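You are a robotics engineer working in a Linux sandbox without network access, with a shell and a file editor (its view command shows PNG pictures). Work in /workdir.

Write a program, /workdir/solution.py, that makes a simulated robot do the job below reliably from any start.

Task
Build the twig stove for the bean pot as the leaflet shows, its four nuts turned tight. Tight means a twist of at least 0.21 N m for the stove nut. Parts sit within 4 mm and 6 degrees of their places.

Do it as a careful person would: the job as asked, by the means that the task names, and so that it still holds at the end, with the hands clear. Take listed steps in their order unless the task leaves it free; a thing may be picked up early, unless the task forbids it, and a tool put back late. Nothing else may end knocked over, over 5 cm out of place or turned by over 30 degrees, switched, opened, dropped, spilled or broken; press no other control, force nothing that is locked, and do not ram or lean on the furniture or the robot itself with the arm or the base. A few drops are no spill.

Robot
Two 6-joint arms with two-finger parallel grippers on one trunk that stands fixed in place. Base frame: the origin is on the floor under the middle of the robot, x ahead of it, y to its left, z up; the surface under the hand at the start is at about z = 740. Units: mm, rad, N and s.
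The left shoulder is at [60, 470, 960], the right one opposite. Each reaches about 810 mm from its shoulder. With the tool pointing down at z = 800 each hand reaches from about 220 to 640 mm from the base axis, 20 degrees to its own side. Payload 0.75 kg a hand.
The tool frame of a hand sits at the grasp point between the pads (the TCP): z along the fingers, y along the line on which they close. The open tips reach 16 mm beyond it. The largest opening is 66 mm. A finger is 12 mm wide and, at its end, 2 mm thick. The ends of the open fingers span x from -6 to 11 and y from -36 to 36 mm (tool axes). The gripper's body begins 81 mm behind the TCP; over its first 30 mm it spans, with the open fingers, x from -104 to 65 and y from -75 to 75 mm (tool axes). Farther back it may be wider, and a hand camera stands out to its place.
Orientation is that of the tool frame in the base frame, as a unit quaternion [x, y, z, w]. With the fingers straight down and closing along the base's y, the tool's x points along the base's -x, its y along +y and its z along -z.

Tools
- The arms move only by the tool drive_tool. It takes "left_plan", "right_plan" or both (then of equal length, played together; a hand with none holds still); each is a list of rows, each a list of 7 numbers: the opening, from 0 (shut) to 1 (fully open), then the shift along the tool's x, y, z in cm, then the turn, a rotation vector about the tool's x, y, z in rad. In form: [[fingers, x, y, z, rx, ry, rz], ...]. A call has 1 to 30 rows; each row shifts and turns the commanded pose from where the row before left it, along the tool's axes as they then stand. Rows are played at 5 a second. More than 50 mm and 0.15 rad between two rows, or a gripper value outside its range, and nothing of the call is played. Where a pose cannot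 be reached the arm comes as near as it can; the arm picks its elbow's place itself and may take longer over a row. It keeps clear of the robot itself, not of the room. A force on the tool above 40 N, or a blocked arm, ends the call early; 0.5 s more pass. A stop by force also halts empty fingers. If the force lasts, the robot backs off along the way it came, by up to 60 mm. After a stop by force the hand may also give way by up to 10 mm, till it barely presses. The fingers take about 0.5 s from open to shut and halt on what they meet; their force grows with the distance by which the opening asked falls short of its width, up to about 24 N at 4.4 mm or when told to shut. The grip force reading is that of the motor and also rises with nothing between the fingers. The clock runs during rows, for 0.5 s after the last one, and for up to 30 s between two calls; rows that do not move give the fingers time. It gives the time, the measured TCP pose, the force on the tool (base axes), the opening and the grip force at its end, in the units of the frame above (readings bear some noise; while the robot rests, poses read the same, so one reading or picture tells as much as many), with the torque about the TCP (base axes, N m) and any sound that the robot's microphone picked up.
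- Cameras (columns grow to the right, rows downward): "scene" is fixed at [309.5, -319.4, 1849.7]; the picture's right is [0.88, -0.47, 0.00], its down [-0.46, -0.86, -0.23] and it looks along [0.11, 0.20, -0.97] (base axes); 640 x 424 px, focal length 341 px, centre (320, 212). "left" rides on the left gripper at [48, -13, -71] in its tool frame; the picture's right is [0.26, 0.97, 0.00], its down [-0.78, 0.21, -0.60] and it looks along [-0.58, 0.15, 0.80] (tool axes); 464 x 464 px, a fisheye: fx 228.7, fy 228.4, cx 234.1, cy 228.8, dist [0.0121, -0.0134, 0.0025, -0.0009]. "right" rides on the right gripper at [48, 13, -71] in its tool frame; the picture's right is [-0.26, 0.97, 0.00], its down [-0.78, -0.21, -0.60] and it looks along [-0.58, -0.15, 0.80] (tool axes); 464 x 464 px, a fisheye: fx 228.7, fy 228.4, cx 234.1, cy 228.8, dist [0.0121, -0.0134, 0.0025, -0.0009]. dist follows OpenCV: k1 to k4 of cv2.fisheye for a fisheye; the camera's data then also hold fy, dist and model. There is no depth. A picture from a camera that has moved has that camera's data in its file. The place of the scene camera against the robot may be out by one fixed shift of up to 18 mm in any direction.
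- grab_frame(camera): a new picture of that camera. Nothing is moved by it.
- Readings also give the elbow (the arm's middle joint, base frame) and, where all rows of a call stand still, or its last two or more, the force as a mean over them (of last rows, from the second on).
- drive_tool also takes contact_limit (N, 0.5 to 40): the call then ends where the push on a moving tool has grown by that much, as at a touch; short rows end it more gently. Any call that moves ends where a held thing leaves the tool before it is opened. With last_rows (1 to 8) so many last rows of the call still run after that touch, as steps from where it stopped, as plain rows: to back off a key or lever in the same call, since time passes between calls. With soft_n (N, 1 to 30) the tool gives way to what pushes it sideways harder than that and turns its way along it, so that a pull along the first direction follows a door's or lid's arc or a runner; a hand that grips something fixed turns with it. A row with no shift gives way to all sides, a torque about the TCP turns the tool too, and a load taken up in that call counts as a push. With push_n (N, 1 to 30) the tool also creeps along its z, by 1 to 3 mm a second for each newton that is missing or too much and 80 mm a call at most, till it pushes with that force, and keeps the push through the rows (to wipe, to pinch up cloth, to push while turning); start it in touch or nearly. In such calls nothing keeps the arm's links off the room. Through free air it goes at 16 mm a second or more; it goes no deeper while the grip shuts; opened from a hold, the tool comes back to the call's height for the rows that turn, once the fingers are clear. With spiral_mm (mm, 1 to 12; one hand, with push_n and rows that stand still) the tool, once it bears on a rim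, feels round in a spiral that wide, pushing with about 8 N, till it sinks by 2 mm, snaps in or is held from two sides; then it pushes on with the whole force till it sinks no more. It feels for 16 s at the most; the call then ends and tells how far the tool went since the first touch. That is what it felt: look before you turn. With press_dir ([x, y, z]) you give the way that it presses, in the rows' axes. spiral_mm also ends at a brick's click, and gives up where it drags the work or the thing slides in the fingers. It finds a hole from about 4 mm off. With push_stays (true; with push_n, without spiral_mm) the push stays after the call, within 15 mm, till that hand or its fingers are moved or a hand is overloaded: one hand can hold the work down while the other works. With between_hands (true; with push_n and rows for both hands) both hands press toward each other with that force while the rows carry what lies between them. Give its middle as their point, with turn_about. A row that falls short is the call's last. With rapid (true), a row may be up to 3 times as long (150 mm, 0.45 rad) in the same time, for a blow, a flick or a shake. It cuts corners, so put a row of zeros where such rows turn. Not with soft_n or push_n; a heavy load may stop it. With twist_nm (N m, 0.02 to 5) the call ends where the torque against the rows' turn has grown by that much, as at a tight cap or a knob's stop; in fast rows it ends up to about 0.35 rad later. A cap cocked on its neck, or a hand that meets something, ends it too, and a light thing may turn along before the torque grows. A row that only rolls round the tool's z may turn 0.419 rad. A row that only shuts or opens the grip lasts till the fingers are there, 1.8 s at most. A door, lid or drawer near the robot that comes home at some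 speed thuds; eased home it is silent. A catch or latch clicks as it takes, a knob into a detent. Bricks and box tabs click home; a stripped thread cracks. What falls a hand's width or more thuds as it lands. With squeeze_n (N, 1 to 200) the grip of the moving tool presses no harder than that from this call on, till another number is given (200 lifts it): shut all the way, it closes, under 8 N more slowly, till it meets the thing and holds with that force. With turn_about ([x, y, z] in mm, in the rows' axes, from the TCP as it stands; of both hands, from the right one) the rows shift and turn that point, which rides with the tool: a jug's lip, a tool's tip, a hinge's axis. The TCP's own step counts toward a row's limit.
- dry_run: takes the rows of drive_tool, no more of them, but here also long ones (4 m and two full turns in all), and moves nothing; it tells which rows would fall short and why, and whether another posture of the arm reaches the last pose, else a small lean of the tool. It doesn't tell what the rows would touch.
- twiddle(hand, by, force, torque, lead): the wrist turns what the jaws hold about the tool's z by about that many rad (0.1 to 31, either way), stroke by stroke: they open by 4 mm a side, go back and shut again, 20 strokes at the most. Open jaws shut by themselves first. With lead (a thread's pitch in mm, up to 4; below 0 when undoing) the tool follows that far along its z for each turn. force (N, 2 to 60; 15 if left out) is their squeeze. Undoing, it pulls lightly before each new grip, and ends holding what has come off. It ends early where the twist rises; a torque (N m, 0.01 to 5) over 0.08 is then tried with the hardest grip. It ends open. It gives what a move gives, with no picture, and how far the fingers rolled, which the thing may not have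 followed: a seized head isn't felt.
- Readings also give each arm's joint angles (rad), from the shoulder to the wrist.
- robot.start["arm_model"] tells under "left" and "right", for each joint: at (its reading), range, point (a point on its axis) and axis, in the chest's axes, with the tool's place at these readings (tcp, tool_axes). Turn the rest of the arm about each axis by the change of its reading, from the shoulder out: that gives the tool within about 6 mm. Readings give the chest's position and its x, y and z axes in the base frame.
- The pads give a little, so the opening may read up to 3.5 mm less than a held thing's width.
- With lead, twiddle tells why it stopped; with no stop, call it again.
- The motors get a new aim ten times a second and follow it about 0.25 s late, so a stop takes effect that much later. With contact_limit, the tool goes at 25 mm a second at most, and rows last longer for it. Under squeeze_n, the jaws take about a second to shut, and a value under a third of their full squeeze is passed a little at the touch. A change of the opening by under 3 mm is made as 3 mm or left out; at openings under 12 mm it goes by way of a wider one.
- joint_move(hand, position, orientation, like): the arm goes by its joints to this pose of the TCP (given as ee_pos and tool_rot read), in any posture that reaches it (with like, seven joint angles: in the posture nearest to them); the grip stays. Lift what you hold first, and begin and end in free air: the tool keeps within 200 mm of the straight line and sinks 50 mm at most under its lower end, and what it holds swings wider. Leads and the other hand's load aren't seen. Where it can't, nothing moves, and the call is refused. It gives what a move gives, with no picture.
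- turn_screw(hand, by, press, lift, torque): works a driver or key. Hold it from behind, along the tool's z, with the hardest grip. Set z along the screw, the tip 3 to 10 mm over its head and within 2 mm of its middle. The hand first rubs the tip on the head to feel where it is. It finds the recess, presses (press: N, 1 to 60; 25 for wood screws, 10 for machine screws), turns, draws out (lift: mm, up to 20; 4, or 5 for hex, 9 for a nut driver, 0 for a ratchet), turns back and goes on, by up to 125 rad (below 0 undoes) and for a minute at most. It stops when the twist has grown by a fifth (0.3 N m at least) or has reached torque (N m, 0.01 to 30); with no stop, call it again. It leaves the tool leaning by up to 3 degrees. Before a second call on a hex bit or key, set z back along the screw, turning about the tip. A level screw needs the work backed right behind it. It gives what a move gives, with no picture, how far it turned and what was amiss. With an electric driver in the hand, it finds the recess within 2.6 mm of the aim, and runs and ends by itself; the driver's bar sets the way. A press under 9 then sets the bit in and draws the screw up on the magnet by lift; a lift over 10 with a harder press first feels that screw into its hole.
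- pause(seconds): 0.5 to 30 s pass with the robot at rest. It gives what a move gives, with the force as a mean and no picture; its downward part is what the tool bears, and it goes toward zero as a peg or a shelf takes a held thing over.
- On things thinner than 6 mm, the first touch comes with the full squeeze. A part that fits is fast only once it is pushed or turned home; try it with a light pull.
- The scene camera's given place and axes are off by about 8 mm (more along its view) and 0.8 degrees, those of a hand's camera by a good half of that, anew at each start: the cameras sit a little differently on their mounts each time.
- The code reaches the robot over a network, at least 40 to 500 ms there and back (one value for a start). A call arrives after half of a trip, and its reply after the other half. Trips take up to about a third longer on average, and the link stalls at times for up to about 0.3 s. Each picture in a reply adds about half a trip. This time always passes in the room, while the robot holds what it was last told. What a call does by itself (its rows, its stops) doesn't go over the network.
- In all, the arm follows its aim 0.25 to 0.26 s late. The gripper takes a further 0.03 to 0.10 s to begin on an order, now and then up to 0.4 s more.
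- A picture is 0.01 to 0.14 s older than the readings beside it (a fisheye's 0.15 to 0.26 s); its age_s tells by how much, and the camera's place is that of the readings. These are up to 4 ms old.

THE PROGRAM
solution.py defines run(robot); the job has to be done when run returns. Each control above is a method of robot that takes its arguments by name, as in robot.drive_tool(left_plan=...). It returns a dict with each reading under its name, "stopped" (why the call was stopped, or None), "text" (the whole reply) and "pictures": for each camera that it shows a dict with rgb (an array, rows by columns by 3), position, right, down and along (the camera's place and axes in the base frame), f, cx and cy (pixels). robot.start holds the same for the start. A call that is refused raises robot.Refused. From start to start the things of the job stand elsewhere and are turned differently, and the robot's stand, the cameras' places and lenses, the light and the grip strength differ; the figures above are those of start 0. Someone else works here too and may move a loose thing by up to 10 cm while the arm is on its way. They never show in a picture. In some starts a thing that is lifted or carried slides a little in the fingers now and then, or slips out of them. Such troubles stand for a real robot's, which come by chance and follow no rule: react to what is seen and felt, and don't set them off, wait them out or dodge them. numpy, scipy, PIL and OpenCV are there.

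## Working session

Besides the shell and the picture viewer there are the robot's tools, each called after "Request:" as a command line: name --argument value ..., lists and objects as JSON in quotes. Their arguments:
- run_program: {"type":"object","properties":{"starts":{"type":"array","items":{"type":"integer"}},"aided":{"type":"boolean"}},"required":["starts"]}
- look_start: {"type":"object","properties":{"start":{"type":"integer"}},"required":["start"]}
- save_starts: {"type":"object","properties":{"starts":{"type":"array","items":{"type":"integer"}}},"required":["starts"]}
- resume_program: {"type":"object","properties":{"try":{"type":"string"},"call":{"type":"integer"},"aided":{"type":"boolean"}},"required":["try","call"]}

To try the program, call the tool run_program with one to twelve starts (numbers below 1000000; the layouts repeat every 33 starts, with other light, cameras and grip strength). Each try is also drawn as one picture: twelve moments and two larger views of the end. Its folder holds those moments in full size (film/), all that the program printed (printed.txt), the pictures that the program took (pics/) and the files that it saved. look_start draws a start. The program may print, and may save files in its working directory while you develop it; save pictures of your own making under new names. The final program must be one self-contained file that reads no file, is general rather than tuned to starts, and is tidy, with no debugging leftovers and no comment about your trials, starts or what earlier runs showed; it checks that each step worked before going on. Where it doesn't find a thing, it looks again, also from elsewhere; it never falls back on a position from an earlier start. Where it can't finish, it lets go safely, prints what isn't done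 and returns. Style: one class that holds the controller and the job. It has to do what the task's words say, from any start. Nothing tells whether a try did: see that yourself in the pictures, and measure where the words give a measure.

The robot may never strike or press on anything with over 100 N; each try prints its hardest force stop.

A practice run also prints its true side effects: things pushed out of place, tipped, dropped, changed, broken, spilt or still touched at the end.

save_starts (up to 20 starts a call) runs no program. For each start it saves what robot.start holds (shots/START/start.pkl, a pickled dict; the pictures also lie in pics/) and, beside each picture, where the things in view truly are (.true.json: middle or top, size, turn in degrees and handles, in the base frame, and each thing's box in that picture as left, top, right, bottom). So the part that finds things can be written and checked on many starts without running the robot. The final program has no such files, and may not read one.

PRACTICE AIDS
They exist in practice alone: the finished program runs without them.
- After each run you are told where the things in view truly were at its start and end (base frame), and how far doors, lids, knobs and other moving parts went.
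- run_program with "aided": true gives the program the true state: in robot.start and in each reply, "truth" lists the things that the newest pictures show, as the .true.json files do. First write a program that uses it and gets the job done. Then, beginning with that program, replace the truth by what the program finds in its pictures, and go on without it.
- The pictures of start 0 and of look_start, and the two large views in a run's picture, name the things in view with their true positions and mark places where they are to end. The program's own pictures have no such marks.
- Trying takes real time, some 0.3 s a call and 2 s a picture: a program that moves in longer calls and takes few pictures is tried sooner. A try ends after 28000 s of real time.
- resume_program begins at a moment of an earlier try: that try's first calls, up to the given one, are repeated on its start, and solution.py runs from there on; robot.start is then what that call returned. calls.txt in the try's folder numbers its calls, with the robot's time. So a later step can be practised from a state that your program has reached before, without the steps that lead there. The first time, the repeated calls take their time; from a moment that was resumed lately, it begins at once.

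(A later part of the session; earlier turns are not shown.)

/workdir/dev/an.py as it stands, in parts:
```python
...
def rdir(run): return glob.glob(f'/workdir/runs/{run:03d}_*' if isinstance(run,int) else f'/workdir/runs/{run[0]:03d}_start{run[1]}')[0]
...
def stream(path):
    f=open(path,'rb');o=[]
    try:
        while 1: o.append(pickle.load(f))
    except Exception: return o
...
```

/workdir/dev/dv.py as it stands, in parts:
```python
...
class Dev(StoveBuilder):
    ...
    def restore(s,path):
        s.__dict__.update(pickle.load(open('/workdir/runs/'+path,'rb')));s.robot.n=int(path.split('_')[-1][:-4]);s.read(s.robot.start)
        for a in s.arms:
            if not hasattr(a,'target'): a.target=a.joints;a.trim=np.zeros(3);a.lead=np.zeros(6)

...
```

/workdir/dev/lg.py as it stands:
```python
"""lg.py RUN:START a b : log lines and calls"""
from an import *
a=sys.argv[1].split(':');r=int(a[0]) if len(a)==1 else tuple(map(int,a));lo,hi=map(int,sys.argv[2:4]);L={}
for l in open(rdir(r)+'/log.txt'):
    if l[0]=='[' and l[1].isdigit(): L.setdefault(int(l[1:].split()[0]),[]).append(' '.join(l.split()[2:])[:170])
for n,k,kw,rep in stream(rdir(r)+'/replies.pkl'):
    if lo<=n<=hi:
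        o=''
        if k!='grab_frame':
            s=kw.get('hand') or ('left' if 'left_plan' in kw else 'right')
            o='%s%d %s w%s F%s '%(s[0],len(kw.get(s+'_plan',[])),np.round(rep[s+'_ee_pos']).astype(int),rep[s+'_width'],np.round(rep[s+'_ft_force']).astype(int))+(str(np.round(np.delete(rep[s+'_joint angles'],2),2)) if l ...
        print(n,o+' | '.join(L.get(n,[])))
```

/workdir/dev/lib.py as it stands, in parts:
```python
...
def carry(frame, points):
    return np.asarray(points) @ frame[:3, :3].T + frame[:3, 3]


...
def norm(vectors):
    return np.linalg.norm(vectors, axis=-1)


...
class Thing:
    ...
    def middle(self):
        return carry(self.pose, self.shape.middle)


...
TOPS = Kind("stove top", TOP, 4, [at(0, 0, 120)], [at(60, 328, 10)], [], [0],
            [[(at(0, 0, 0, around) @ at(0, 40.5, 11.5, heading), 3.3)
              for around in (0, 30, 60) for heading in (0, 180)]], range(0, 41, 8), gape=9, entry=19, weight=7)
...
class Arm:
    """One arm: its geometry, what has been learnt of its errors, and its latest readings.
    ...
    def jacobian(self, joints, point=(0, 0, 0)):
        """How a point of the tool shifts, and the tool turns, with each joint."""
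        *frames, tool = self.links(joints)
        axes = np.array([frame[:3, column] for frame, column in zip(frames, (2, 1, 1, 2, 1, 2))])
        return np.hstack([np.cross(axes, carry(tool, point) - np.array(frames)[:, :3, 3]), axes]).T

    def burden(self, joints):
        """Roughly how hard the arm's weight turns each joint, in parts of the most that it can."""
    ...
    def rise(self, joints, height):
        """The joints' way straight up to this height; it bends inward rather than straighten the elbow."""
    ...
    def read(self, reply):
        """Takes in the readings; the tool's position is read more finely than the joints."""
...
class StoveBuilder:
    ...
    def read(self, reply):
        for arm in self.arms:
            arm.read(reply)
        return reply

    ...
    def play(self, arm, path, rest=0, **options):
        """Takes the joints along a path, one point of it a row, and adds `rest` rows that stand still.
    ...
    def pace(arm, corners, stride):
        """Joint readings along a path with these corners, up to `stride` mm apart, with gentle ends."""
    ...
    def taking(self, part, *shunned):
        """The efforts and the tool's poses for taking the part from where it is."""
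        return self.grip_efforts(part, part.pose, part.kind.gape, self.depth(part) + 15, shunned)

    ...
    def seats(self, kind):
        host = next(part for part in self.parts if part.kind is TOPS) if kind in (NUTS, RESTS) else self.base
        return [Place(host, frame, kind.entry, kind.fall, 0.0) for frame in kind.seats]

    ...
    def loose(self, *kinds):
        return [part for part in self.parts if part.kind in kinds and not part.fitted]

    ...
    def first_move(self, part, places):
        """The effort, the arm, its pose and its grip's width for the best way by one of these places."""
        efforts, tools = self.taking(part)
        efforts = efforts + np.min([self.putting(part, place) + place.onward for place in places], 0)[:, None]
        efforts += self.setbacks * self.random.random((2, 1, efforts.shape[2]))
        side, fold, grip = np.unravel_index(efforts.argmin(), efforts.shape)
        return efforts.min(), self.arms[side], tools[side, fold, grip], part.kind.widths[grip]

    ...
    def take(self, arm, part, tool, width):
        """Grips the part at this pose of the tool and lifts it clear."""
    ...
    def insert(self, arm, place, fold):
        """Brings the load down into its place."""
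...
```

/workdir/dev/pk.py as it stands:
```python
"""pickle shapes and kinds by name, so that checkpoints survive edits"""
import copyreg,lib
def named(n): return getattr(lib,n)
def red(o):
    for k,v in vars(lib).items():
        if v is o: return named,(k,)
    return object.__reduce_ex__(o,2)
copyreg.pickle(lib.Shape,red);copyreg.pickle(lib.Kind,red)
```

View /workdir/start0/pics/000_scene.png

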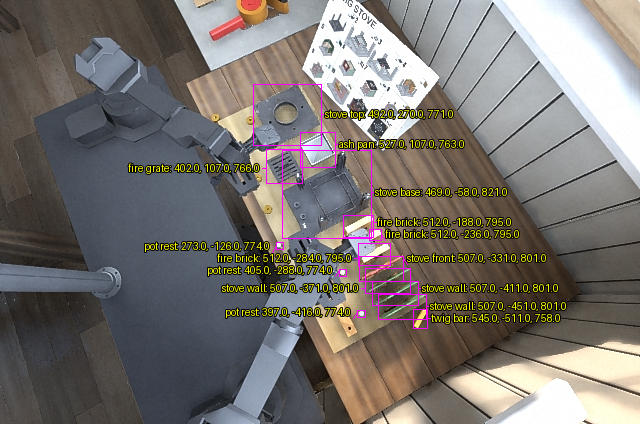

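```bash
cd /workdir/dev; python lg.py 46:43 372 394 j | cut -c1-260; echo; python lg.py 46:55 370 400 j | cut -c1-260; grep -m2 "passed its limit" /workdir/runs/046_start43/log.txt; ls /workdir/runs/046_start43
```

```text
372 l14 [427 181 810] w21.4 F[1 0 3] [0.65 0.89 1.07 0.05 1.61 0.12]TEXT stops so far: 1
373 again stove top 0.75 2092.12 0.36 [-0.9 0.5 -1.2 -0.2 0.3 0.1]
374 l5 [427 182 802] w21.4 F[ 2 -1  3] [0.64 0.9  1.08 0.05 1.59 0.12]TEXT stops so far: 1 | settle [ 0.84 -0.29 0.41]
375 l7 [426 183 782] w21.4 F[-3  2  6] [0.64 0.93 1.08 0.05 1.55 0.11]TEXT stops so far: 1 | settle [ 1.61 -1.45 0.29]
376 l1 [428 181 782] w21.4 F[-9  8  2] [0.64 0.94 1.06 0.05 1.57 0.11]TEXT stops so far: 1 | settle [-0.05 0.12 0.27]
377 l1 [429 182 782] w3.4 F[-2  1  3] [0.64 0.94 1.06 0.06 1.57 0.12]TEXT stops so far: 1 | gripped 3.4 3.3
378 l7 [429 181 796] w3.7 F[  3  -2 -13] [0.64 0.92 1.05 0.06 1.6  0.11]TEXT stops so far: 1
379 hold 3.7 0.75 1968 2.04 [ 0.2 -0. -0.1 1.3 -0.2 4.4] | put 0.19
380 l30 [380  -1 924] w3.5 F[ 14 -25  -9] [ 1.02  0.75  0.88 -0.14  1.4  -1.7 ]TEXT stops so far: 1
381 l15 [353 -47 920] w3.7 F[ 0  0 -5] [ 1.11  0.75  0.92 -0.19  1.24 -2.21]TEXT stops so far: 2, the hardest at 40 N / stopped in row 7 (left hand): the force on the tool passed its limit at 40 N (the readings are from after the stop); the comma | SETBACK sto
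382 l3 [357 -44 918] w3.7 F[-3  6 -6] [ 1.11  0.75  0.92 -0.19  1.25 -2.21]TEXT stops so far: 2, the hardest at 40 N
383 l9 [356 -44 954] w3.7 F[ -1   2 -12] [ 1.11  0.75  0.8  -0.18  1.37 -2.22]TEXT stops so far: 2, the hardest at 40 N
384 l0 [353 -48 956] w3.7 F[  9 -19  -6] [ 1.12  0.75  0.79 -0.18  1.36 -2.24]TEXT stops so far: 2, the hardest at 40 N
385 l30 [373 -21 931] w3.7 F[-7 13 -8] [ 1.06  0.75  0.86 -0.17  1.36 -2.14]TEXT stops so far: 3, the hardest at 40 N / stopped in row 4 (left hand): the force on the tool passed its limit at 40 N (the readings are from after the stop); the comma | SETBACK sto
386 l3 [367 -26 930] w3.7 F[-2  5 -6] [ 1.07  0.76  0.86 -0.17  1.36 -2.14]TEXT stops so far: 3, the hardest at 40 N
387 l9 [367 -27 957] w3.7 F[-10  16 -10] [ 1.07  0.79  0.71 -0.16  1.5  -2.17]TEXT stops so far: 3, the hardest at 40 N
388 l0 [374 -22 956] w3.7 F[ 10 -17  -4] [ 1.06  0.79  0.71 -0.16  1.5  -2.17]TEXT stops so far: 3, the hardest at 40 N
389 l30 [379  -8 938] w3.7 F[-4  4 -8] [ 1.04  0.79  0.77 -0.16  1.49 -2.11]TEXT stops so far: 4, the hardest at 40 N / stopped in row 4 (left hand): the force on the tool passed its limit at 40 N (the readings are from after the stop); the comma | SETBACK sto
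390 l3 [378  -9 939] w3.7 F[ -8  14 -10] [ 1.04  0.79  0.76 -0.16  1.5  -2.11]TEXT stops so far: 4, the hardest at 40 N
391 l9 [377  -8 970] w3.7 F[ -4   6 -11] [ 1.04  0.82  0.6  -0.16  1.64 -2.14]TEXT stops so far: 4, the hardest at 40 N
392 l0 [377  -6 962] w3.7 F[ 18 -32  -4] [ 1.04  0.82  0.62 -0.16  1.62 -2.14]TEXT stops so far: 4, the hardest at 40 N
393 l30 [378  -1 951] w3.7 F[ -8  13 -10] [ 1.03  0.82  0.66 -0.16  1.62 -2.12]TEXT stops so far: 5, the hardest at 40 N / stopped in row 3 (left hand): the force on the tool passed its limit at 40 N (the readings are from after the stop); the comma | SETBACK 
394 l3 [377  -1 951] w3.7 F[ 0  1 -5] [ 1.03  0.82  0.66 -0.16  1.62 -2.12]TEXT stops so far: 5, the hardest at 40 N

370 hold 4.0 0.83 1605 2.4 [-0.5 0.1 0.8 -5. 0.2 0.3] | put 3.49
371 l24 [366   9 790] w4.0 F[-1  2 -3] [ 1.02  0.84  1.17 -0.1   1.04  2.67]CHECKPOINT hover | joints [-1.02 0.84 1.17 0.1 1.04 -2.67]
372 hold 4.0 0.85 1588 0.2 [-0.5 0.1 0.6 -5.7 0.2 0.3] | drift 0.84 172.17 0.13 [-0.5 -0.3 0.7 -0.1 0. 0.1] | drift 0.84 172.17 0.13 [-0.5 -0.3 0.7 -0.1 0. 0.1]
373 l5 [367   8 784] w4.0 F[-1  1 -3] [ 1.02  0.85  1.17 -0.1   1.02  2.68]settle [ 0.37 0.9 -1.55]
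374 hold 4.0 0.82 1585 0.13 [-0.5 0.1 0.6 -5.7 0.2 0.2] | drift 0.89 153.07 14.06 [-7.9 -4.6 7.3 -0.9 0.4 -0.9] | drift 0.89 153.07 14.06 [-7.9 -4.6 7.3 -0.9 0.4 -0.9]
375 l1 [367   8 782] w4.0 F[ 1  0 -4] [ 1.02  0.85  1.18 -0.11  1.01  2.68]lower 5.0 [-0.18 0.96 -7.15] [ 0.6 0.5 -3.5]
376 l1 [367   9 779] w4.0 F[ 1 -2 -3] [ 1.02  0.85  1.19 -0.11  1.    2.68]lower 2.0 [ 0.41 0.31 -4.45] [ 0.6 -1.6 -3.2]
377 l1 [366   9 776] w4.0 F[-2  3 -3] [ 1.02  0.86  1.19 -0.11  1.    2.68]lower -1.0 [ 0.99 0.11 -1.37] [-2.4 2.9 -3.1]
378 hold 4.0 0.84 1592 0.15 [-0.5 0.2 0.7 -5.7 0.2 0.4] | drift 0.87 117.37 10.33 [-6.1 -4. 6.7 -0.9 0.3 -0.5] | drift 0.87 117.37 10.33 [-6.1 -4. 6.7 -0.9 0.3 -0.5] | in 0 1.99 1.67 [0.31 0.12 0.35] | * inserted stove top 0 1.99 1.67
379 l1 [367  11 774] w15.2 F[-2  3  7] [ 1.02  0.86  1.2  -0.11  0.99  2.68]
380 l9 [368  10 813] w15.2 F[ 3 -3 -5] [ 1.02  0.8   1.16 -0.11  1.08  2.67]
381 again stove top 0.84 1833.29 0.39 [-0.8 -0.1 1.4 -0.3 0.1 -0.4] | * move stove top 0.08 right 1
382 l18 [366 453 964] w15.2 F[ 7 -1  0] [ 0.06 -0.15  2.06 -0.01  1.18  0.06]
383 r29 [375   2 798] w21.5 F[0 0 3] [ 0.97  0.94  0.93  0.04  1.24 -1.08]
384 again stove top 0.8 1941.93 0.35 [ 1. 1.5 -0.7 0.2 -0.2 0.3]
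385 r5 [375   2 787] w21.5 F[-4 -7  3] [ 0.97  0.96  0.93  0.04  1.23 -1.08]settle [1.42 1.67 7.97]
386 r1 [377   3 790] w21.5 F[-4 -6 -1] [ 0.97  0.96  0.92  0.04  1.24 -1.08]settle [-0.52 0.22 4.38]
387 r7 [377   3 773] w21.8 F[-4 -7  4] [ 0.97  0.99  0.93  0.04  1.2  -1.08]settle [-0.26 0.55 1.9 ]
388 r1 [377   4 774] w21.5 F[ -6 -10   1] [ 0.97  0.99  0.92  0.04  1.21 -1.08]settle [-0.36 0.07 0.4 ]
389 r1 [377   3 775] w2.5 F[ -7 -12   1] [ 0.97  0.99  0.92  0.04  1.22 -1.09]gripped 2.5 3.3
390 r7 [378   4 787] w3.0 F[  3   6 -14] [ 0.97  0.99  0.88  0.03  1.27 -1.08]
391 hold 3.0 0.82 1720 1.02 [ 0. 0.1 -0.3 -3. -0.5 0.4] | put 0.02
392 r17 [373  -2 803] w3.0 F[ 2  1 -3] [ 0.97  0.99  0.83  0.03  1.38 -1.09]TEXT stops so far: 1, the hardest at 40 N / stopped in row 5 (right hand): the force on the tool passed its limit at 40 N (the readings are from after the stop); the comm | SETBACK sto
393 r3 [373  -2 802] w3.0 F[ 0  1 -3] [ 0.97  0.99  0.83  0.03  1.38 -1.09]TEXT stops so far: 1, the hardest at 40 N
394 r9 [370  -6 818] w3.0 F[  6  10 -13] [ 0.97  0.99  0.78  0.03  1.47 -1.09]TEXT stops so far: 1, the hardest at 40 N
395 r0 [370  -7 819] w3.0 F[ 14  21 -17] [ 0.97  0.98  0.78  0.03  1.47 -1.09]TEXT stops so far: 1, the hardest at 40 N | put 0.02
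396 r17 [370  -7 865] w3.0 F[ 1  1 -4] [ 0.97  0.98  0.64  0.04  1.64 -1.09]TEXT stops so far: 2, the hardest at 40 N / stopped in row 6 (right hand): the force on the tool passed its limit at 40 N (the readings are from after the stop); the comm | SETBACK sto
397 r3 [370  -7 863] w3.0 F[ 0 -1 -3] [ 0.97  0.98  0.64  0.04  1.64 -1.09]TEXT stops so far: 2, the hardest at 40 N
398 r9 [365 -14 864] w3.0 F[ 2  4 -4] [ 0.97  0.98  0.65  0.04  1.68 -1.09]TEXT stops so far: 3, the hardest at 40 N / stopped in row 8 (right hand): the force on the tool passed its limit at 40 N (the readings are from after the stop); the comm | SETBACK stop
399 r3 [365 -14 863] w3.0 F[ 1  2 -4] [ 0.97  0.98  0.65  0.04  1.68 -1.09]TEXT stops so far: 3, the hardest at 40 N
400 r9 [355 -19 874] w3.0 F[  8  13 -14] [ 0.98  0.98  0.62  0.04  1.76 -1.1 ]TEXT stops so far: 3, the hardest at 40 N
[381 636] TEXT stops so far: 2, the hardest at 40 N / stopped in row 7 (left hand): the force on the tool passed its limit at 40 N (the readings are from after the stop); the commanded pose is now the measured one
[381 636] SETBACK stopped in row 7 (left hand): the force on the tool passed its limit at 40 N (the readings are from after the stop); the commanded pose is now the measured one
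calls.txt
ck_129.pkl
ck_139.pkl
ck_153.pkl
ck_163.pkl
ck_179.pkl
ck_188.pkl
ck_204.pkl
ck_215.pkl
ck_232.pkl
ck_243.pkl
ck_258.pkl
ck_270.pkl
ck_286.pkl
ck_296.pkl
ck_313.pkl
ck_323.pkl
ck_341.pkl
ck_352.pkl
ck_370.pkl
ck_39.pkl
ck_405.pkl
ck_47.pkl
ck_72.pkl
film
film.png
log.txt
looks
marks.pkl
moves.pkl
pics
printed.txt
replies.pkl
solution.py
```

```bash
cd /workdir/dev; cat > /tmp/e.py <<'E'
from an import *
import matplotlib
E
python -c "import matplotlib; print(matplotlib.__version__)"; cat mv.py | head -40; cat > /tmp/e.py <<'E'
from an import *
for r in [(46,43),(46,55),(46,37),(46,61),(46,34)]:
    rows=[]
    for n,k,kw,rep in stream(rdir(r)+'/replies.pkl'):
        if k=='grab_frame': continue
        s=kw.get('hand') or ('left' if 'left_plan' in kw else 'right')
        a=Arm(s);a.read(rep);w=np.r_[rep[s+'_ft_force'],np.array(rep[s+'_torque'])*1000]
        tau=a.jacobian(a.joints).T@w/1000
        rows.append(np.r_[n,s=='right',a.joints,a.burden(a.joints),tau,norm(w[:3])])
    R=np.array(rows)
    for side in (0,1):
      print(r,side,end=' ')
      for j in (0,1,2):
        for lo,hi in ((0,.6),(.6,1),(1,1.2),(1.2,2)) if j==1 else ((-1,2),):
            m=(R[:,1]==side)&(R[:,8+j]>=lo)&(R[:,8+j]<hi)&(R[:,0]<355)
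            if m.sum()>3: print('j%d'%j,np.percentile(R[m,14+j],[3,97]).round(1),end=' ')
      print()
    if r[1] in (43,55): print(R[(R[:,0]>376)&(R[:,0]<402)][:,[0,1,3,4,9,10,14,15,16,17,18,20]])
E
python - < /tmp/e.py
```

```text
import os
os.environ['OPENBLAS_NUM_THREADS']='1'
from common import *
from lib import *
import pk
import time,sys
COL=[(255,0,0),(0,255,0),(0,255,255),(255,0,255)]
def draw(pic,things,f=2,at=None,half=60):
    im=up(pic.rgb,f)
    for k,t in enumerate(things):
        tr=Trace(pic,t.shape,t.pose,[o for o in things if o is not t],5000)
        for u in (pic.pixels(carry(tr.back@t.pose,tr.points))+.5)*f-.5: cv2.circle(im,tuple(np.round(u*8).astype(int)),5,COL[k%4],-1,cv2.LINE_AA,3)
    if at is not None:
        u=(pic.pixels(carry(inverse(pic.frame),at))+.5)*f;im=cv2.getRectSubPix(im,(int(2*half*f),)*2,(float(int(u[0]))+.5,float(int(u[1]))+.5))
    return im
(46, 43) 0 j0 [-0.4  0.6] j1 [-0.3  0.1] j1 [-1.7  2.7] j1 [-2.4  2.9] j2 [-3.6  3.7] 
(46, 43) 1 j0 [-1.1  0.5] j1 [-1.   1.4] j1 [-1.8  3. ] j1 [-1.8  3.2] j1 [-3.   2.2] j2 [-3.3  3.8] 
[[377.     0.     0.94   1.06   1.12   0.79  -0.23  -1.02   0.2   -0.42   0.75   4.18]
 [378.     0.     0.92   1.05   1.12   0.8    0.17   5.5    1.38   0.02  -1.95  13.79]
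 [380.     0.     0.75   0.88   1.16   1.03  -1.58   4.73  -2.66  -0.52  -4.99  29.94]
 [381.     0.     0.75   0.92   1.18   1.07   0.27   2.92   1.74   0.12   0.26   4.93]
 [382.     0.     0.75   0.92   1.18   1.06   0.39   3.63   3.49   0.08   1.62   8.95]
 [383.     0.     0.75   0.8    1.18   1.07  -0.08   7.18   4.6   -0.28   0.99  12.33]
 [384.     0.     0.75   0.79   1.18   1.07  -0.83   3.65  -1.5   -0.02  -3.43  21.8 ]
 [385.     0.     0.75   0.86   1.17   1.05   0.47   5.44   6.02  -0.16   3.31  17.36]
 [386.     0.     0.76   0.86   1.18   1.05   0.48   3.79   3.43  -0.02   1.69   8.08]
 [387.     0.     0.79   0.71   1.19   1.04  -0.03   5.93   6.47  -0.38   3.9   20.96]
 [388.     0.     0.79   0.71   1.19   1.04  -0.55   2.46  -1.84   0.    -3.41  20.25]
 [389.     0.     0.79   0.77   1.18   1.03  -0.41   4.78   3.83  -0.23   1.62   9.44]
 [390.     0.     0.79   0.76   1.18   1.03   0.54   6.15   6.39  -0.15   3.51  19.49]
 [391.     0.     0.82   0.6    1.19   1.01   0.03   6.05   4.32  -0.25   1.47  12.56]
 [392.     0.     0.82   0.63   1.19   1.01  -1.6    2.74  -4.17  -0.32  -6.81  36.79]
 [393.     0.     0.82   0.66   1.18   1.01   0.09   5.73   5.7   -0.2    3.25  18.31]
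 [394.     0.     0.82   0.66   1.18   1.01   0.31   3.39   2.21   0.11   0.69   5.32]
 [395.     0.     0.82   0.64   1.18   0.99  -0.59   5.78  -0.84  -0.33  -4.85  26.38]
 [396.     0.     0.82   0.64   1.17   0.99   0.12   1.36   0.46   0.07  -0.15   3.33]
 [397.     0.     0.82   0.78   1.16   0.96   0.6    4.13   4.66  -0.26   2.53  15.8 ]
 [398.     0.     0.82   0.78   1.16   0.96   0.88   4.35   4.65  -0.16   2.4   15.26]
 [399.     0.     0.86   0.62   1.17   0.95   0.37   4.43   4.14  -0.19   2.15  14.12]
 [400.     0.     0.86   0.62   1.17   0.95   0.03   5.87   3.3   -0.27   0.11  11.12]
 [401.     0.     0.86   0.69   1.17   0.95   0.13   4.16   2.98  -0.15   0.99   7.95]]
(46, 55) 0 j0 [-0.7  0.9] j1 [-0.3  1.9] j2 [-2.1  3.4] 
(46, 55) 1 j0 [-1.4  0.6] j1 [-0.5  0.3] j1 [-2.7  3.1] j1 [-2.1  3.1] j1 [-3.1  2.7] j2 [-3.   3.7] 
[[377.     0.     0.86   1.19   1.16   0.92  -0.23   2.56   2.3   -0.49   0.93   4.88]
 [379.     0.     0.86   1.2    1.15   0.92   0.05  -3.18  -0.87   0.05   0.43   7.56]
 [380.     0.     0.8    1.16   1.15   0.95   0.43   2.12  -0.04   0.16  -1.     7.18]
 [382.     0.    -0.15   2.06   0.52   0.95  -0.29  -0.13  -2.17  -0.11  -1.52   6.73]
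 [383.     1.     0.94   0.93   1.21   0.96   0.19  -1.43  -0.65   0.16   0.2    2.93]
 [385.     1.     0.96   0.93   1.21   0.95  -0.02  -0.01   1.75   0.07   1.78   8.41]
 [386.     1.     0.96   0.92   1.21   0.96  -0.05   1.73   2.22   0.05   1.21   7.11]
 [387.     1.     0.99   0.93   1.21   0.95  -0.23  -0.36   1.54  -0.09   1.77   8.47]
 [388.     1.     0.99   0.92   1.21   0.95  -0.13   1.35   3.04  -0.18   2.14  12.01]
 [389.     1.     0.99   0.92   1.22   0.95  -0.24   1.79   3.61  -0.07   2.45  13.9 ]
 [390.     1.     0.99   0.88   1.22   0.96   0.37   6.57   1.88   0.21  -1.43  15.42]
 [392.     1.     0.99   0.83   1.22   0.95  -0.61   2.06   0.92  -0.06   0.04   3.85]
 [393.     1.     0.99   0.83   1.22   0.95   0.37   2.11   1.11   0.28   0.24   3.35]
 [394.     1.     0.99   0.78   1.22   0.95   0.43   5.42   0.55   0.23  -2.5   16.86]
 [395.     1.     0.98   0.78   1.22   0.95   0.33   6.02  -1.77   0.21  -5.36  30.53]
 [396.     1.     0.98   0.64   1.22   0.96  -0.02   2.21   1.11   0.13   0.07   3.64]
 [397.     1.     0.98   0.64   1.22   0.96  -0.25   2.4    1.53   0.09   0.5    3.52]
 [398.     1.     0.98   0.65   1.21   0.95   0.41   1.99   0.49   0.34  -0.51   5.5 ]
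 [399.     1.     0.98   0.65   1.21   0.95  -0.09   2.18   0.93   0.08  -0.11   4.11]
 [400.     1.     0.98   0.62   1.21   0.93   0.51   5.9    0.26   0.31  -3.65  20.56]
 [401.     1.     0.98   0.63   1.2    0.93   0.13   2.44   0.65   0.17  -0.65   6.29]]
(46, 37) 0 j0 [-0.8  1.1] j1 [-0.6  1.3] j1 [-0.1  0.8] j1 [-2.3  2.2] j2 [-3.   3.9] 
(46, 37) 1 j0 [-2.8  0.6] j1 [-0.3  1. ] j1 [-6.2  3.1] j1 [-2.1  2.6] j1 [-0.8  3.7] j2 [-3.4  3.9] 
(46, 61) 0 j0 [-0.9  4. ] j1 [-0.3  0.2] j1 [-1.3  1.9] j1 [-2.2  2.8] j1 [-2.9  3.2] j2 [-6.   3.9] 
(46, 61) 1 j0 [-1.5  1.2] j1 [-0.5  1.2] j1 [-0.7  3.2] j1 [-3.   2.7] j1 [-2.2  4.2] j2 [-3.2  3.8] 
(46, 34) 0 j0 [-0.7  1.2] j1 [-0.2  0.7] j1 [-2.5  3.6] j1 [-2.2  3.2] j1 [-1.2  3.5] j2 [-2.9  4.6] 
(46, 34) 1 j0 [-0.9  1.1] j1 [-0.3  1.1] j1 [-6.6  1.7] j1 [-2.5  2.6] j1 [-3.2  3.4] j2 [-3.8  4.4] Traceback (most recent call last):
  File "<string>", line 1, in <module>
    import matplotlib; print(matplotlib.__version__)
    ^^^^^^^^^^^^^^^^^
ModuleNotFoundError: No module named 'matplotlib'
```

```bash
cd /workdir/dev; cat > /tmp/e.py <<'E'
from an import *
np.set_printoptions(precision=3,suppress=True,linewidth=200)
def go(r,lo,hi):
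    M=dict(stream(rdir(r)+'/moves.pkl'))
    for n,k,kw,rep in stream(rdir(r)+'/replies.pkl'):
        if k=='grab_frame' or not lo<=n<=hi: continue
        s=kw.get('hand') or ('left' if 'left_plan' in kw else 'right')
        a=Arm(s);a.read(rep);F=np.array(rep[s+'_ft_force'])
        tau=a.jacobian(a.joints,(0,0,-199.8))[:3].T@F/1000
        c=M[n][s=='right'][0]
        print(n,k[:5],s[0],'STOP' if rep['stopped'] else '    ',a.joints[1:3],'cmd-q',(c-a.joints)[1:3],'burden',a.burden(a.joints)[1:3],'tau',tau[1:3].round(1),'F',norm(F).round())
go((46,55),362,420);go((46,43),377,396)
E
python - < /tmp/e.py; grep -l "stove top" /workdir/runs/0[34]*/log.txt
```

```text
362 drive r      [-0.152  2.084] cmd-q [-0.024 -0.008] burden [0.507 0.944] tau [ 1.7 -0.5] F 7.0
363 drive l      [0.649 1.454] cmd-q [-0.002 -0.021] burden [1.036 0.875] tau [-1.4  0.6] F 8.0
365 drive l      [0.661 1.463] cmd-q [-0.002 -0.008] burden [1.037 0.865] tau [-1.5 -0.7] F 3.0
366 drive l      [0.697 1.475] cmd-q [-0.001 -0.012] burden [1.043 0.839] tau [-1.2 -0.8] F 3.0
367 drive l      [0.701 1.46 ] cmd-q [-0.004 -0.018] burden [1.047 0.844] tau [-0.9  1.1] F 9.0
368 drive l      [0.702 1.459] cmd-q [-0.004 -0.018] burden [1.047 0.844] tau [-1.6  0.4] F 7.0
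369 drive l      [0.679 1.447] cmd-q [-0.057 -0.022] burden [1.044 0.861] tau [6.5 3. ] F 13.0
371 drive l      [0.84  1.172] cmd-q [-0.014 -0.018] burden [1.155 0.933] tau [1.7 1.1] F 4.0
373 drive l      [0.851 1.171] cmd-q [-0.02  -0.006] burden [1.157 0.929] tau [1.5 0.9] F 3.0
375 drive l      [0.852 1.179] cmd-q [-0.016 -0.012] burden [1.157 0.927] tau [1.9 1. ] F 4.0
376 drive l      [0.853 1.188] cmd-q [-0.013 -0.017] burden [1.155 0.923] tau [1.7 0.6] F 4.0
377 drive l      [0.858 1.189] cmd-q [-0.013 -0.017] burden [1.155 0.919] tau [1.6 1.3] F 5.0
379 drive l      [0.859 1.196] cmd-q [ 0.002 -0.016] burden [1.153 0.915] tau [-3.6 -1.3] F 8.0
380 drive l      [0.801 1.164] cmd-q [-0.037 -0.016] burden [1.148 0.953] tau [3.1 1. ] F 7.0
382 drive l      [-0.147  2.065] cmd-q [-0.022  0.   ] burden [0.516 0.954] tau [ 1.4 -0.7] F 7.0
383 drive r      [0.943 0.934] cmd-q [-0.018  0.003] burden [1.206 0.959] tau [-1.6 -0.8] F 3.0
385 drive r      [0.964 0.932] cmd-q [-0.024  0.006] burden [1.209 0.952] tau [-1.8 -0. ] F 8.0
386 drive r      [0.964 0.92 ] cmd-q [-0.028 -0.012] burden [1.212 0.957] tau [0.5 1. ] F 7.0
387 drive r      [0.99 0.93] cmd-q [-0.02   0.004] burden [1.214 0.946] tau [-2.1 -0.2] F 8.0
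388 drive r      [0.99  0.925] cmd-q [-0.025 -0.002] burden [1.215 0.947] tau [-0.8  0.9] F 12.0
389 drive r      [0.991 0.919] cmd-q [-0.026  0.003] burden [1.216 0.947] tau [-0.7  1.2] F 14.0
390 drive r      [0.991 0.878] cmd-q [-0.085 -0.006] burden [1.22  0.957] tau [8.  3.3] F 15.0
392 drive r STOP [0.989 0.827] cmd-q [-0.68   0.705] burden [1.217 0.953] tau [2.  0.9] F 4.0
393 drive r      [0.989 0.83 ] cmd-q [-0.055 -0.009] burden [1.217 0.952] tau [1.9 0.9] F 3.0
394 drive r      [0.986 0.782] cmd-q [-0.097 -0.023] burden [1.216 0.951] tau [7.9 3.1] F 17.0
395 joint r      [0.985 0.782] cmd-q [-0.096 -0.023] burden [1.216 0.952] tau [11.4  3.6] F 31.0
396 drive r STOP [0.979 0.642] cmd-q [-0.641  0.89 ] burden [1.219 0.962] tau [2.1 1. ] F 4.0
397 drive r      [0.981 0.643] cmd-q [-0.028 -0.008] burden [1.22  0.962] tau [1.9 1. ] F 4.0
398 drive r STOP [0.98  0.648] cmd-q [-0.118 -0.038] burden [1.212 0.948] tau [2.5 1. ] F 6.0
399 drive r      [0.981 0.648] cmd-q [-0.057 -0.022] burden [1.213 0.948] tau [2.3 1. ] F 4.0
400 drive r      [0.977 0.624] cmd-q [-0.111 -0.015] burden [1.205 0.935] tau [9.5 3.9] F 21.0
401 joint r STOP [0.978 0.63 ] cmd-q [-0.112 -0.02 ] burden [1.205 0.934] tau [3.1 1.3] F 6.0
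402 drive r STOP [0.98  0.652] cmd-q [-0.644  0.881] burden [1.198 0.919] tau [2.1 2.3] F 19.0
403 drive r      [0.981 0.65 ] cmd-q [-0.027 -0.004] burden [1.198 0.919] tau [2.6 2.3] F 16.0
404 drive r      [0.977 0.6  ] cmd-q [-0.107  0.011] burden [1.192 0.91 ] tau [11.7  4.5] F 29.0
405 joint r STOP [0.978 0.613] cmd-q [-0.108 -0.002] burden [1.192 0.908] tau [3.  1.2] F 7.0
406 drive r STOP [0.979 0.646] cmd-q [-0.642  0.886] burden [1.182 0.888] tau [2.3 2.2] F 16.0
407 drive r      [0.979 0.644] cmd-q [-0.024 -0.003] burden [1.182 0.888] tau [2.6 1.7] F 7.0
408 drive r STOP [0.982 0.596] cmd-q [-0.116  0.016] burden [1.177 0.876] tau [2.4 1.3] F 5.0
409 drive r      [0.983 0.638] cmd-q [-0.055 -0.062] burden [1.174 0.869] tau [5.7 1.8] F 18.0
410 drive r STOP [0.984 0.653] cmd-q [-0.121 -0.076] burden [1.168 0.857] tau [1.6 1.3] F 8.0
411 drive r      [0.985 0.653] cmd-q [-0.054 -0.019] burden [1.168 0.857] tau [1.9 1.5] F 8.0
412 drive r      [0.984 0.639] cmd-q [-0.108 -0.027] burden [1.162 0.845] tau [9.5 3.3] F 27.0
413 joint r      [0.983 0.62 ] cmd-q [-0.107 -0.007] burden [1.162 0.845] tau [12.2  4.2] F 35.0
414 drive r STOP [0.986 0.647] cmd-q [-1.17  1.42] burden [1.155 0.83 ] tau [2.5 2.3] F 17.0
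415 drive r STOP [0.99  0.607] cmd-q [-0.653  0.926] burden [1.158 0.833] tau [2.2 2.2] F 19.0
416 drive r      [0.991 0.606] cmd-q [-0.023 -0.003] burden [1.158 0.833] tau [2.3 1.8] F 11.0
417 drive r STOP [0.994 0.582] cmd-q [-0.122  0.02 ] burden [1.162 0.839] tau [2.7 1.6] F 7.0
418 drive r      [0.996 0.616] cmd-q [-0.055 -0.038] burden [1.16  0.834] tau [5.4 1.9] F 15.0
419 drive r STOP [0.995 0.633] cmd-q [-0.12  -0.056] burden [1.16  0.834] tau [2.1 2. ] F 16.0
420 drive r      [0.996 0.633] cmd-q [-0.054 -0.003] burden [1.16  0.834] tau [2.5 2.1] F 14.0
377 drive l      [0.942 1.058] cmd-q [-0.008 -0.012] burden [1.119 0.785] tau [-1.8 -0.5] F 4.0
378 drive l      [0.923 1.046] cmd-q [-0.057 -0.019] burden [1.118 0.797] tau [7.4 3.3] F 14.0
380 drive l      [0.75  0.882] cmd-q [-0.082 -0.016] burden [1.164 1.03 ] tau [9.7 2.3] F 30.0
381 drive l STOP [0.748 0.916] cmd-q [-0.055  0.061] burden [1.181 1.066] tau [2.6 1.5] F 5.0
382 drive l      [0.751 0.916] cmd-q [-0.027 -0.009] burden [1.181 1.063] tau [2.  1.9] F 9.0
383 drive l      [0.752 0.795] cmd-q [-0.052 -0.022] burden [1.183 1.066] tau [6.2 3.6] F 12.0
384 joint l      [0.752 0.791] cmd-q [-0.052 -0.017] burden [1.184 1.069] tau [7.  1.9] F 22.0
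385 drive l STOP [0.753 0.859] cmd-q [-0.913  1.173] burden [1.175 1.049] tau [2.2 2.7] F 17.0
386 drive l      [0.756 0.858] cmd-q [-0.053 -0.008] burden [1.176 1.05 ] tau [2.1 1.8] F 8.0
387 drive l      [0.787 0.71 ] cmd-q [-0.049 -0.016] burden [1.186 1.041] tau [2.1 2.6] F 21.0
388 joint l      [0.787 0.71 ] cmd-q [-0.05  -0.016] burden [1.186 1.041] tau [5.8 1.5] F 20.0
389 drive l STOP [0.786 0.768] cmd-q [-0.975  1.307] burden [1.18  1.029] tau [3.2 2.2] F 9.0
390 drive l      [0.791 0.759] cmd-q [-0.054  0.001] burden [1.182 1.028] tau [2.7 2.9] F 19.0
391 drive l      [0.82  0.599] cmd-q [-0.082  0.016] burden [1.187 1.013] tau [4.6 2.9] F 13.0
392 joint l      [0.82  0.625] cmd-q [-0.081 -0.01 ] burden [1.186 1.013] tau [9.4 2.5] F 37.0
393 drive l STOP [0.821 0.658] cmd-q [-1.01   1.417] burden [1.185 1.008] tau [2.5 2.5] F 18.0
394 drive l      [0.822 0.658] cmd-q [-0.05  -0.008] burden [1.185 1.008] tau [2.7 1.5] F 5.0
395 drive l      [0.821 0.637] cmd-q [-0.113 -0.021] burden [1.176 0.991] tau [10.6  3.9] F 26.0
396 joint l STOP [0.821 0.635] cmd-q [-0.113 -0.019] burden [1.174 0.988] tau [1.5 0.6] F 3.0
/workdir/runs/031_start36/log.txt
/workdir/runs/032_start36/log.txt
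/workdir/runs/033_start36/log.txt
/workdir/runs/046_start43/log.txt
/workdir/runs/046_start55/log.txt
```

```bash
cd /workdir/dev; cp /workdir/solution.py /workdir/dev/stub_part.py; cat > /workdir/solution.py <<'E'
import sys,time
sys.path.insert(0,'/workdir/dev')
from dv import *
import lib
def run(robot):
    b=Dev(robot); b.restore('046_start43/ck_370.pkl'); b.step=TOPS
    part=b.loose(TOPS)[0];seat=b.seats(TOPS)[0]
    e,arm,tool,w=b.first_move(part,[seat]);b.take(arm,part,tool,w)
    T=arm.tool;j0=arm.joints.copy();tot=j0[1]+j0[2]+j0[4]
    print('total pitch',tot,'com in tool',carry(arm.hold,[0,0,3]))
    def post(s,e): return np.array([0.75,s,e,j0[3],tot-s-e,j0[5]])
    b.play(arm,b.pace(arm,arm.rise(arm.target,880),25))
    b.play(arm,b.pace(arm,[arm.target,post(.3,1.6)],30))
    for s,e in [(.35,1.55),(.45,1.45),(.5,1.35),(.55,1.28),(.6,1.2),(.65,1.12),(.7,1.04),(.75,.96),(.8,.88),(.86,.8)]:
      try:
        b.play(arm,b.pace(arm,[arm.target,post(s,e)],25),rest=1)
        q=arm.joints.copy();o=[]
        for k in range(1,5):
            p=post(s,e);p[1]-=.012*k;b.play(arm,[p],rest=1)
            o.append('(%.3f %.3f %.0f)'%(arm.command[1]-arm.joints[1],arm.joints[1]-q[1],norm(arm.force)))
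        print(s,e,'q',q[1:3].round(3),'burden %.3f r %.0f z %.0f'%(arm.burden(q)[1],norm((part.middle-arm.shoulder)[:2]),part.middle[2]),*o)
      except Setback as x: print(s,e,o,x);break
E
```

```text
(no output)
```

Request:
resume_program --try "046_start43" --call 370

```text
start 43: the program ran to its end; ended at 692 s after 61 calls; force stops 0; side effects: stove top is still touched; picture: runs/047_start43/film.png
truly, at the start (base frame, mm): stove base middle [400.0, -96.0, 821.0], turned 92.0 degrees; ash pan middle [477.0, 57.0, 763.0], turned -90.0 degrees; fire grate middle [352.0, 57.0, 766.0], turned -90.0 degrees; fire brick middle [462.0, -238.0, 795.0], turned 0.0 degrees; fire brick middle [462.0, -286.0, 795.0], turned 0.0 degrees; fire brick middle [462.0, -334.0, 795.0], turned 0.0 degrees; stove wall middle [457.0, -501.0, 801.0], turned 0.0 degrees; stove wall middle [457.0, -461.0, 801.0], turned 0.0 degrees; stove wall middle [457.0, -421.0, 801.0], turned 0.0 degrees; stove front middle [457.0, -381.0, 801.0], turned 0.0 degrees; stove top middle [442.0, 220.0, 771.0], turned -90.0 degrees; pot rest middle [328.0, -479.0, 774.0], turned 89.0 degrees; pot rest middle [389.0, -227.0, 774.0], turned 63.0 degrees; pot rest middle [259.0, -88.0, 774.0], turned -7.0 degrees; pot rest middle [395.0, -529.0, 774.0], turned -67.0 degrees; twig bar middle [259.0, -461.0, 770.0], turned 28.0 degrees
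truly, at the end (base frame, mm): stove base middle [345.0, -112.0, 821.0], turned 87.0 degrees; ash pan middle [323.0, -110.0, 783.0], turned -93.0 degrees; fire grate middle [322.0, -111.0, 801.0], turned -93.0 degrees; fire brick middle [317.0, -169.0, 815.0], turned -2.0 degrees; fire brick middle [263.0, -107.0, 815.0], turned 87.0 degrees; fire brick middle [324.0, -51.0, 815.0], turned 177.0 degrees; stove wall middle [325.0, -35.0, 821.0], turned -3.0 degrees; stove wall middle [246.0, -106.0, 821.0], turned 87.0 degrees; stove wall middle [318.0, -185.0, 821.0], turned 177.0 degrees; stove front middle [396.0, -115.0, 821.0], turned 87.0 degrees; stove top middle [388.0, 818.0, 911.0], turned -15.0 degrees; pot rest middle [328.0, -479.0, 774.0], turned 89.0 degrees; pot rest middle [296.0, -343.0, 777.0], turned -116.0 degrees; pot rest middle [297.0, -294.0, 777.0], turned 83.0 degrees; pot rest middle [395.0, -529.0, 774.0], turned -67.0 degrees; twig bar middle [259.0, -461.0, 770.0], turned 28.0 degrees
total pitch 3.573064241468769 com in tool [-2.57 39.88 19.53]
0.35 1.55 q [0.35 1.55] burden 0.825 r 358 z 947 (-0.042 -0.007 12) (-0.043 -0.018 11) (-0.046 -0.027 11) (-0.041 -0.044 11)
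0.45 1.45 q [0.45 1.45] burden 0.891 r 384 z 931 (-0.049 -0.003 11) (-0.045 -0.018 12) (-0.052 -0.023 12) (-0.045 -0.043 13)
0.5 1.35 q [0.5  1.35] burden 0.930 r 398 z 936 (-0.050 -0.004 12) (-0.048 -0.018 12) (-0.051 -0.027 12) (-0.048 -0.042 12)
0.55 1.28 q [0.55 1.28] burden 0.962 r 411 z 931 (-0.052 -0.001 13) (-0.050 -0.015 12) (-0.053 -0.025 12) (-0.051 -0.038 12)
0.6 1.2 q [0.6 1.2] burden 0.996 r 425 z 931 (-0.057 -0.001 13) (-0.055 -0.015 14) (-0.055 -0.027 13) (-0.052 -0.042 14)
0.65 1.12 q [0.65 1.13] burden 1.024 r 436 z 927 (-0.053 -0.002 13) (-0.058 -0.009 12) (-0.055 -0.024 12) (-0.055 -0.036 12)
0.7 1.04 q [0.7  1.04] burden 1.053 r 448 z 924 (-0.056 -0.001 12) (-0.061 -0.008 12) (-0.052 -0.029 15) (-0.061 -0.032 14)
0.75 0.96 q [0.75 0.96] burden 1.082 r 459 z 921 (-0.061 -0.001 13) (-0.054 -0.019 20) (-0.050 -0.035 19) (-0.060 -0.038 13)
0.8 0.88 q [0.8  0.88] burden 1.106 r 469 z 919 (-0.062 -0.001 12) (-0.057 -0.017 17) (-0.060 -0.026 13) (-0.061 -0.037 13)
0.86 0.8 q [0.85 0.81] burden 1.130 r 480 z 911 (-0.059 -0.001 17) (-0.069 -0.003 14) (-0.062 -0.021 20) (-0.061 -0.034 14)
```

```bash
cd /workdir/dev; cat > /workdir/solution.py <<'E'
import sys,time
sys.path.insert(0,'/workdir/dev')
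from dv import *
import lib
def run(robot):
    b=Dev(robot); b.restore('046_start43/ck_370.pkl'); b.step=TOPS
    part=b.loose(TOPS)[0];seat=b.seats(TOPS)[0];arm=b.left
    E,T=b.taking(part);E=E[0]+100*(T[0,:,:,2,2]>-.995);i=np.unravel_index(E.argmin(),E.shape)
    b.take(arm,part,T[0][i],3.3)
    T=arm.tool;j0=arm.joints.copy();tot=j0[1]+j0[2]+j0[4]
    print('total pitch',tot,'com in tool',carry(arm.hold,[0,0,3]),j0)
    def post(s,e,t=0): return np.array([-0.8,s,e,j0[3],tot-s-e-t,j0[5]])
    b.play(arm,b.pace(arm,arm.rise(arm.target,880),25))
    b.play(arm,b.pace(arm,[arm.target,post(.5,1.3)],30))
    for s,e,t in [(.55,1.28,0),(.6,1.2,0),(.65,1.12,0),(.7,1.04,0),(.75,.96,0),(.8,.88,0),(.86,.8,0),(.8,.88,.1),(.8,.88,.2),(.8,.88,.3)]:
      o=[]
      try:
        b.play(arm,b.pace(arm,[arm.target,post(s,e,t)],25),rest=1)
        q=arm.joints.copy()
        for k in range(1,5):
            p=post(s,e,t);p[1]-=.012*k;b.play(arm,[p],rest=1)
            o.append('(%.3f %.3f %.0f)'%(arm.command[1]-arm.joints[1],arm.joints[1]-q[1],norm(arm.force)))
        print(s,e,'q',q[1:3].round(3),'burden %.3f r %.0f z %.0f'%(arm.burden(q)[1],norm((part.middle-arm.shoulder)[:2]),part.middle[2]),*o)
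      except Setback as x: print(s,e,o,x);break
E
```

```text
(no output)
```

Request:
resume_program --try "046_start43" --call 370

```text
start 43: the program ran to its end; ended at 673 s after 47 calls; force stops 1, the hardest at 40 N; side effects: stove top is still touched; picture: runs/048_start43/film.png
truly, at the start (base frame, mm): stove base middle [400.0, -96.0, 821.0], turned 92.0 degrees; ash pan middle [477.0, 57.0, 763.0], turned -90.0 degrees; fire grate middle [352.0, 57.0, 766.0], turned -90.0 degrees; fire brick middle [462.0, -238.0, 795.0], turned 0.0 degrees; fire brick middle [462.0, -286.0, 795.0], turned 0.0 degrees; fire brick middle [462.0, -334.0, 795.0], turned 0.0 degrees; stove wall middle [457.0, -501.0, 801.0], turned 0.0 degrees; stove wall middle [457.0, -461.0, 801.0], turned 0.0 degrees; stove wall middle [457.0, -421.0, 801.0], turned 0.0 degrees; stove front middle [457.0, -381.0, 801.0], turned 0.0 degrees; stove top middle [442.0, 220.0, 771.0], turned -90.0 degrees; pot rest middle [328.0, -479.0, 774.0], turned 89.0 degrees; pot rest middle [389.0, -227.0, 774.0], turned 63.0 degrees; pot rest middle [259.0, -88.0, 774.0], turned -7.0 degrees; pot rest middle [395.0, -529.0, 774.0], turned -67.0 degrees; twig bar middle [259.0, -461.0, 770.0], turned 28.0 degrees
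truly, at the end (base frame, mm): stove base middle [345.0, -112.0, 821.0], turned 87.0 degrees; ash pan middle [323.0, -110.0, 783.0], turned -93.0 degrees; fire grate middle [322.0, -111.0, 801.0], turned -93.0 degrees; fire brick middle [317.0, -169.0, 815.0], turned -2.0 degrees; fire brick middle [263.0, -107.0, 815.0], turned 87.0 degrees; fire brick middle [324.0, -51.0, 815.0], turned 177.0 degrees; stove wall middle [325.0, -35.0, 821.0], turned -3.0 degrees; stove wall middle [246.0, -106.0, 821.0], turned 87.0 degrees; stove wall middle [318.0, -185.0, 821.0], turned 177.0 degrees; stove front middle [396.0, -115.0, 821.0], turned 87.0 degrees; stove top middle [450.0, 100.0, 866.0], turned -100.0 degrees; pot rest middle [328.0, -479.0, 774.0], turned 89.0 degrees; pot rest middle [296.0, -343.0, 777.0], turned -116.0 degrees; pot rest middle [297.0, -294.0, 777.0], turned 83.0 degrees; pot rest middle [395.0, -529.0, 774.0], turned -67.0 degrees; twig bar middle [259.0, -461.0, 770.0], turned 28.0 degrees
total pitch 3.1544476607417877 com in tool [ 3.68 40.37 20.45] [-0.64  0.66  1.47 -0.02  1.02 -0.65]
0.55 1.28 q [0.54 1.29] burden 1.018 r 475 z 918 (-0.049 0.001 12) (-0.051 -0.009 13) (-0.047 -0.024 13) (-0.047 -0.036 15)
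0.6 1.2 q [0.59 1.21] burden 1.051 r 488 z 918 (-0.049 -0.002 12) (-0.052 -0.010 12) (-0.056 -0.018 13) (-0.047 -0.039 16)
0.65 1.12 q [0.64 1.14] burden 1.080 r 497 z 913 (-0.049 -0.000 12) (-0.049 -0.013 14) (-0.050 -0.023 14) (-0.051 -0.034 13)
0.7 1.04 q [0.69 1.05] burden 1.110 r 510 z 912 (-0.051 -0.000 12) (-0.051 -0.012 12) (-0.052 -0.023 14) (-0.053 -0.034 15)
0.75 0.96 q [0.74 0.97] burden 1.136 r 520 z 898 (-0.052 -0.000 12) (-0.056 -0.008 14) (-0.065 -0.011 19) (-0.075 -0.013 29)
0.8 0.88 q [0.79 0.89] burden 1.162 r 528 z 886 (-0.056 0.000 14) (-0.066 -0.002 21) (-0.077 -0.003 33) (-0.088 -0.003 35)
0.86 0.8 q [0.84 0.81] burden 1.188 r 539 z 880 (-0.055 0.001 27) (-0.066 0.000 26) (-0.077 -0.000 27) (-0.088 -0.001 28)
0.8 0.88 [] stopped in row 2 (left hand): the force on the tool passed its limit at 40 N (the readings are from after the stop); the commanded pose is now the measured one
```

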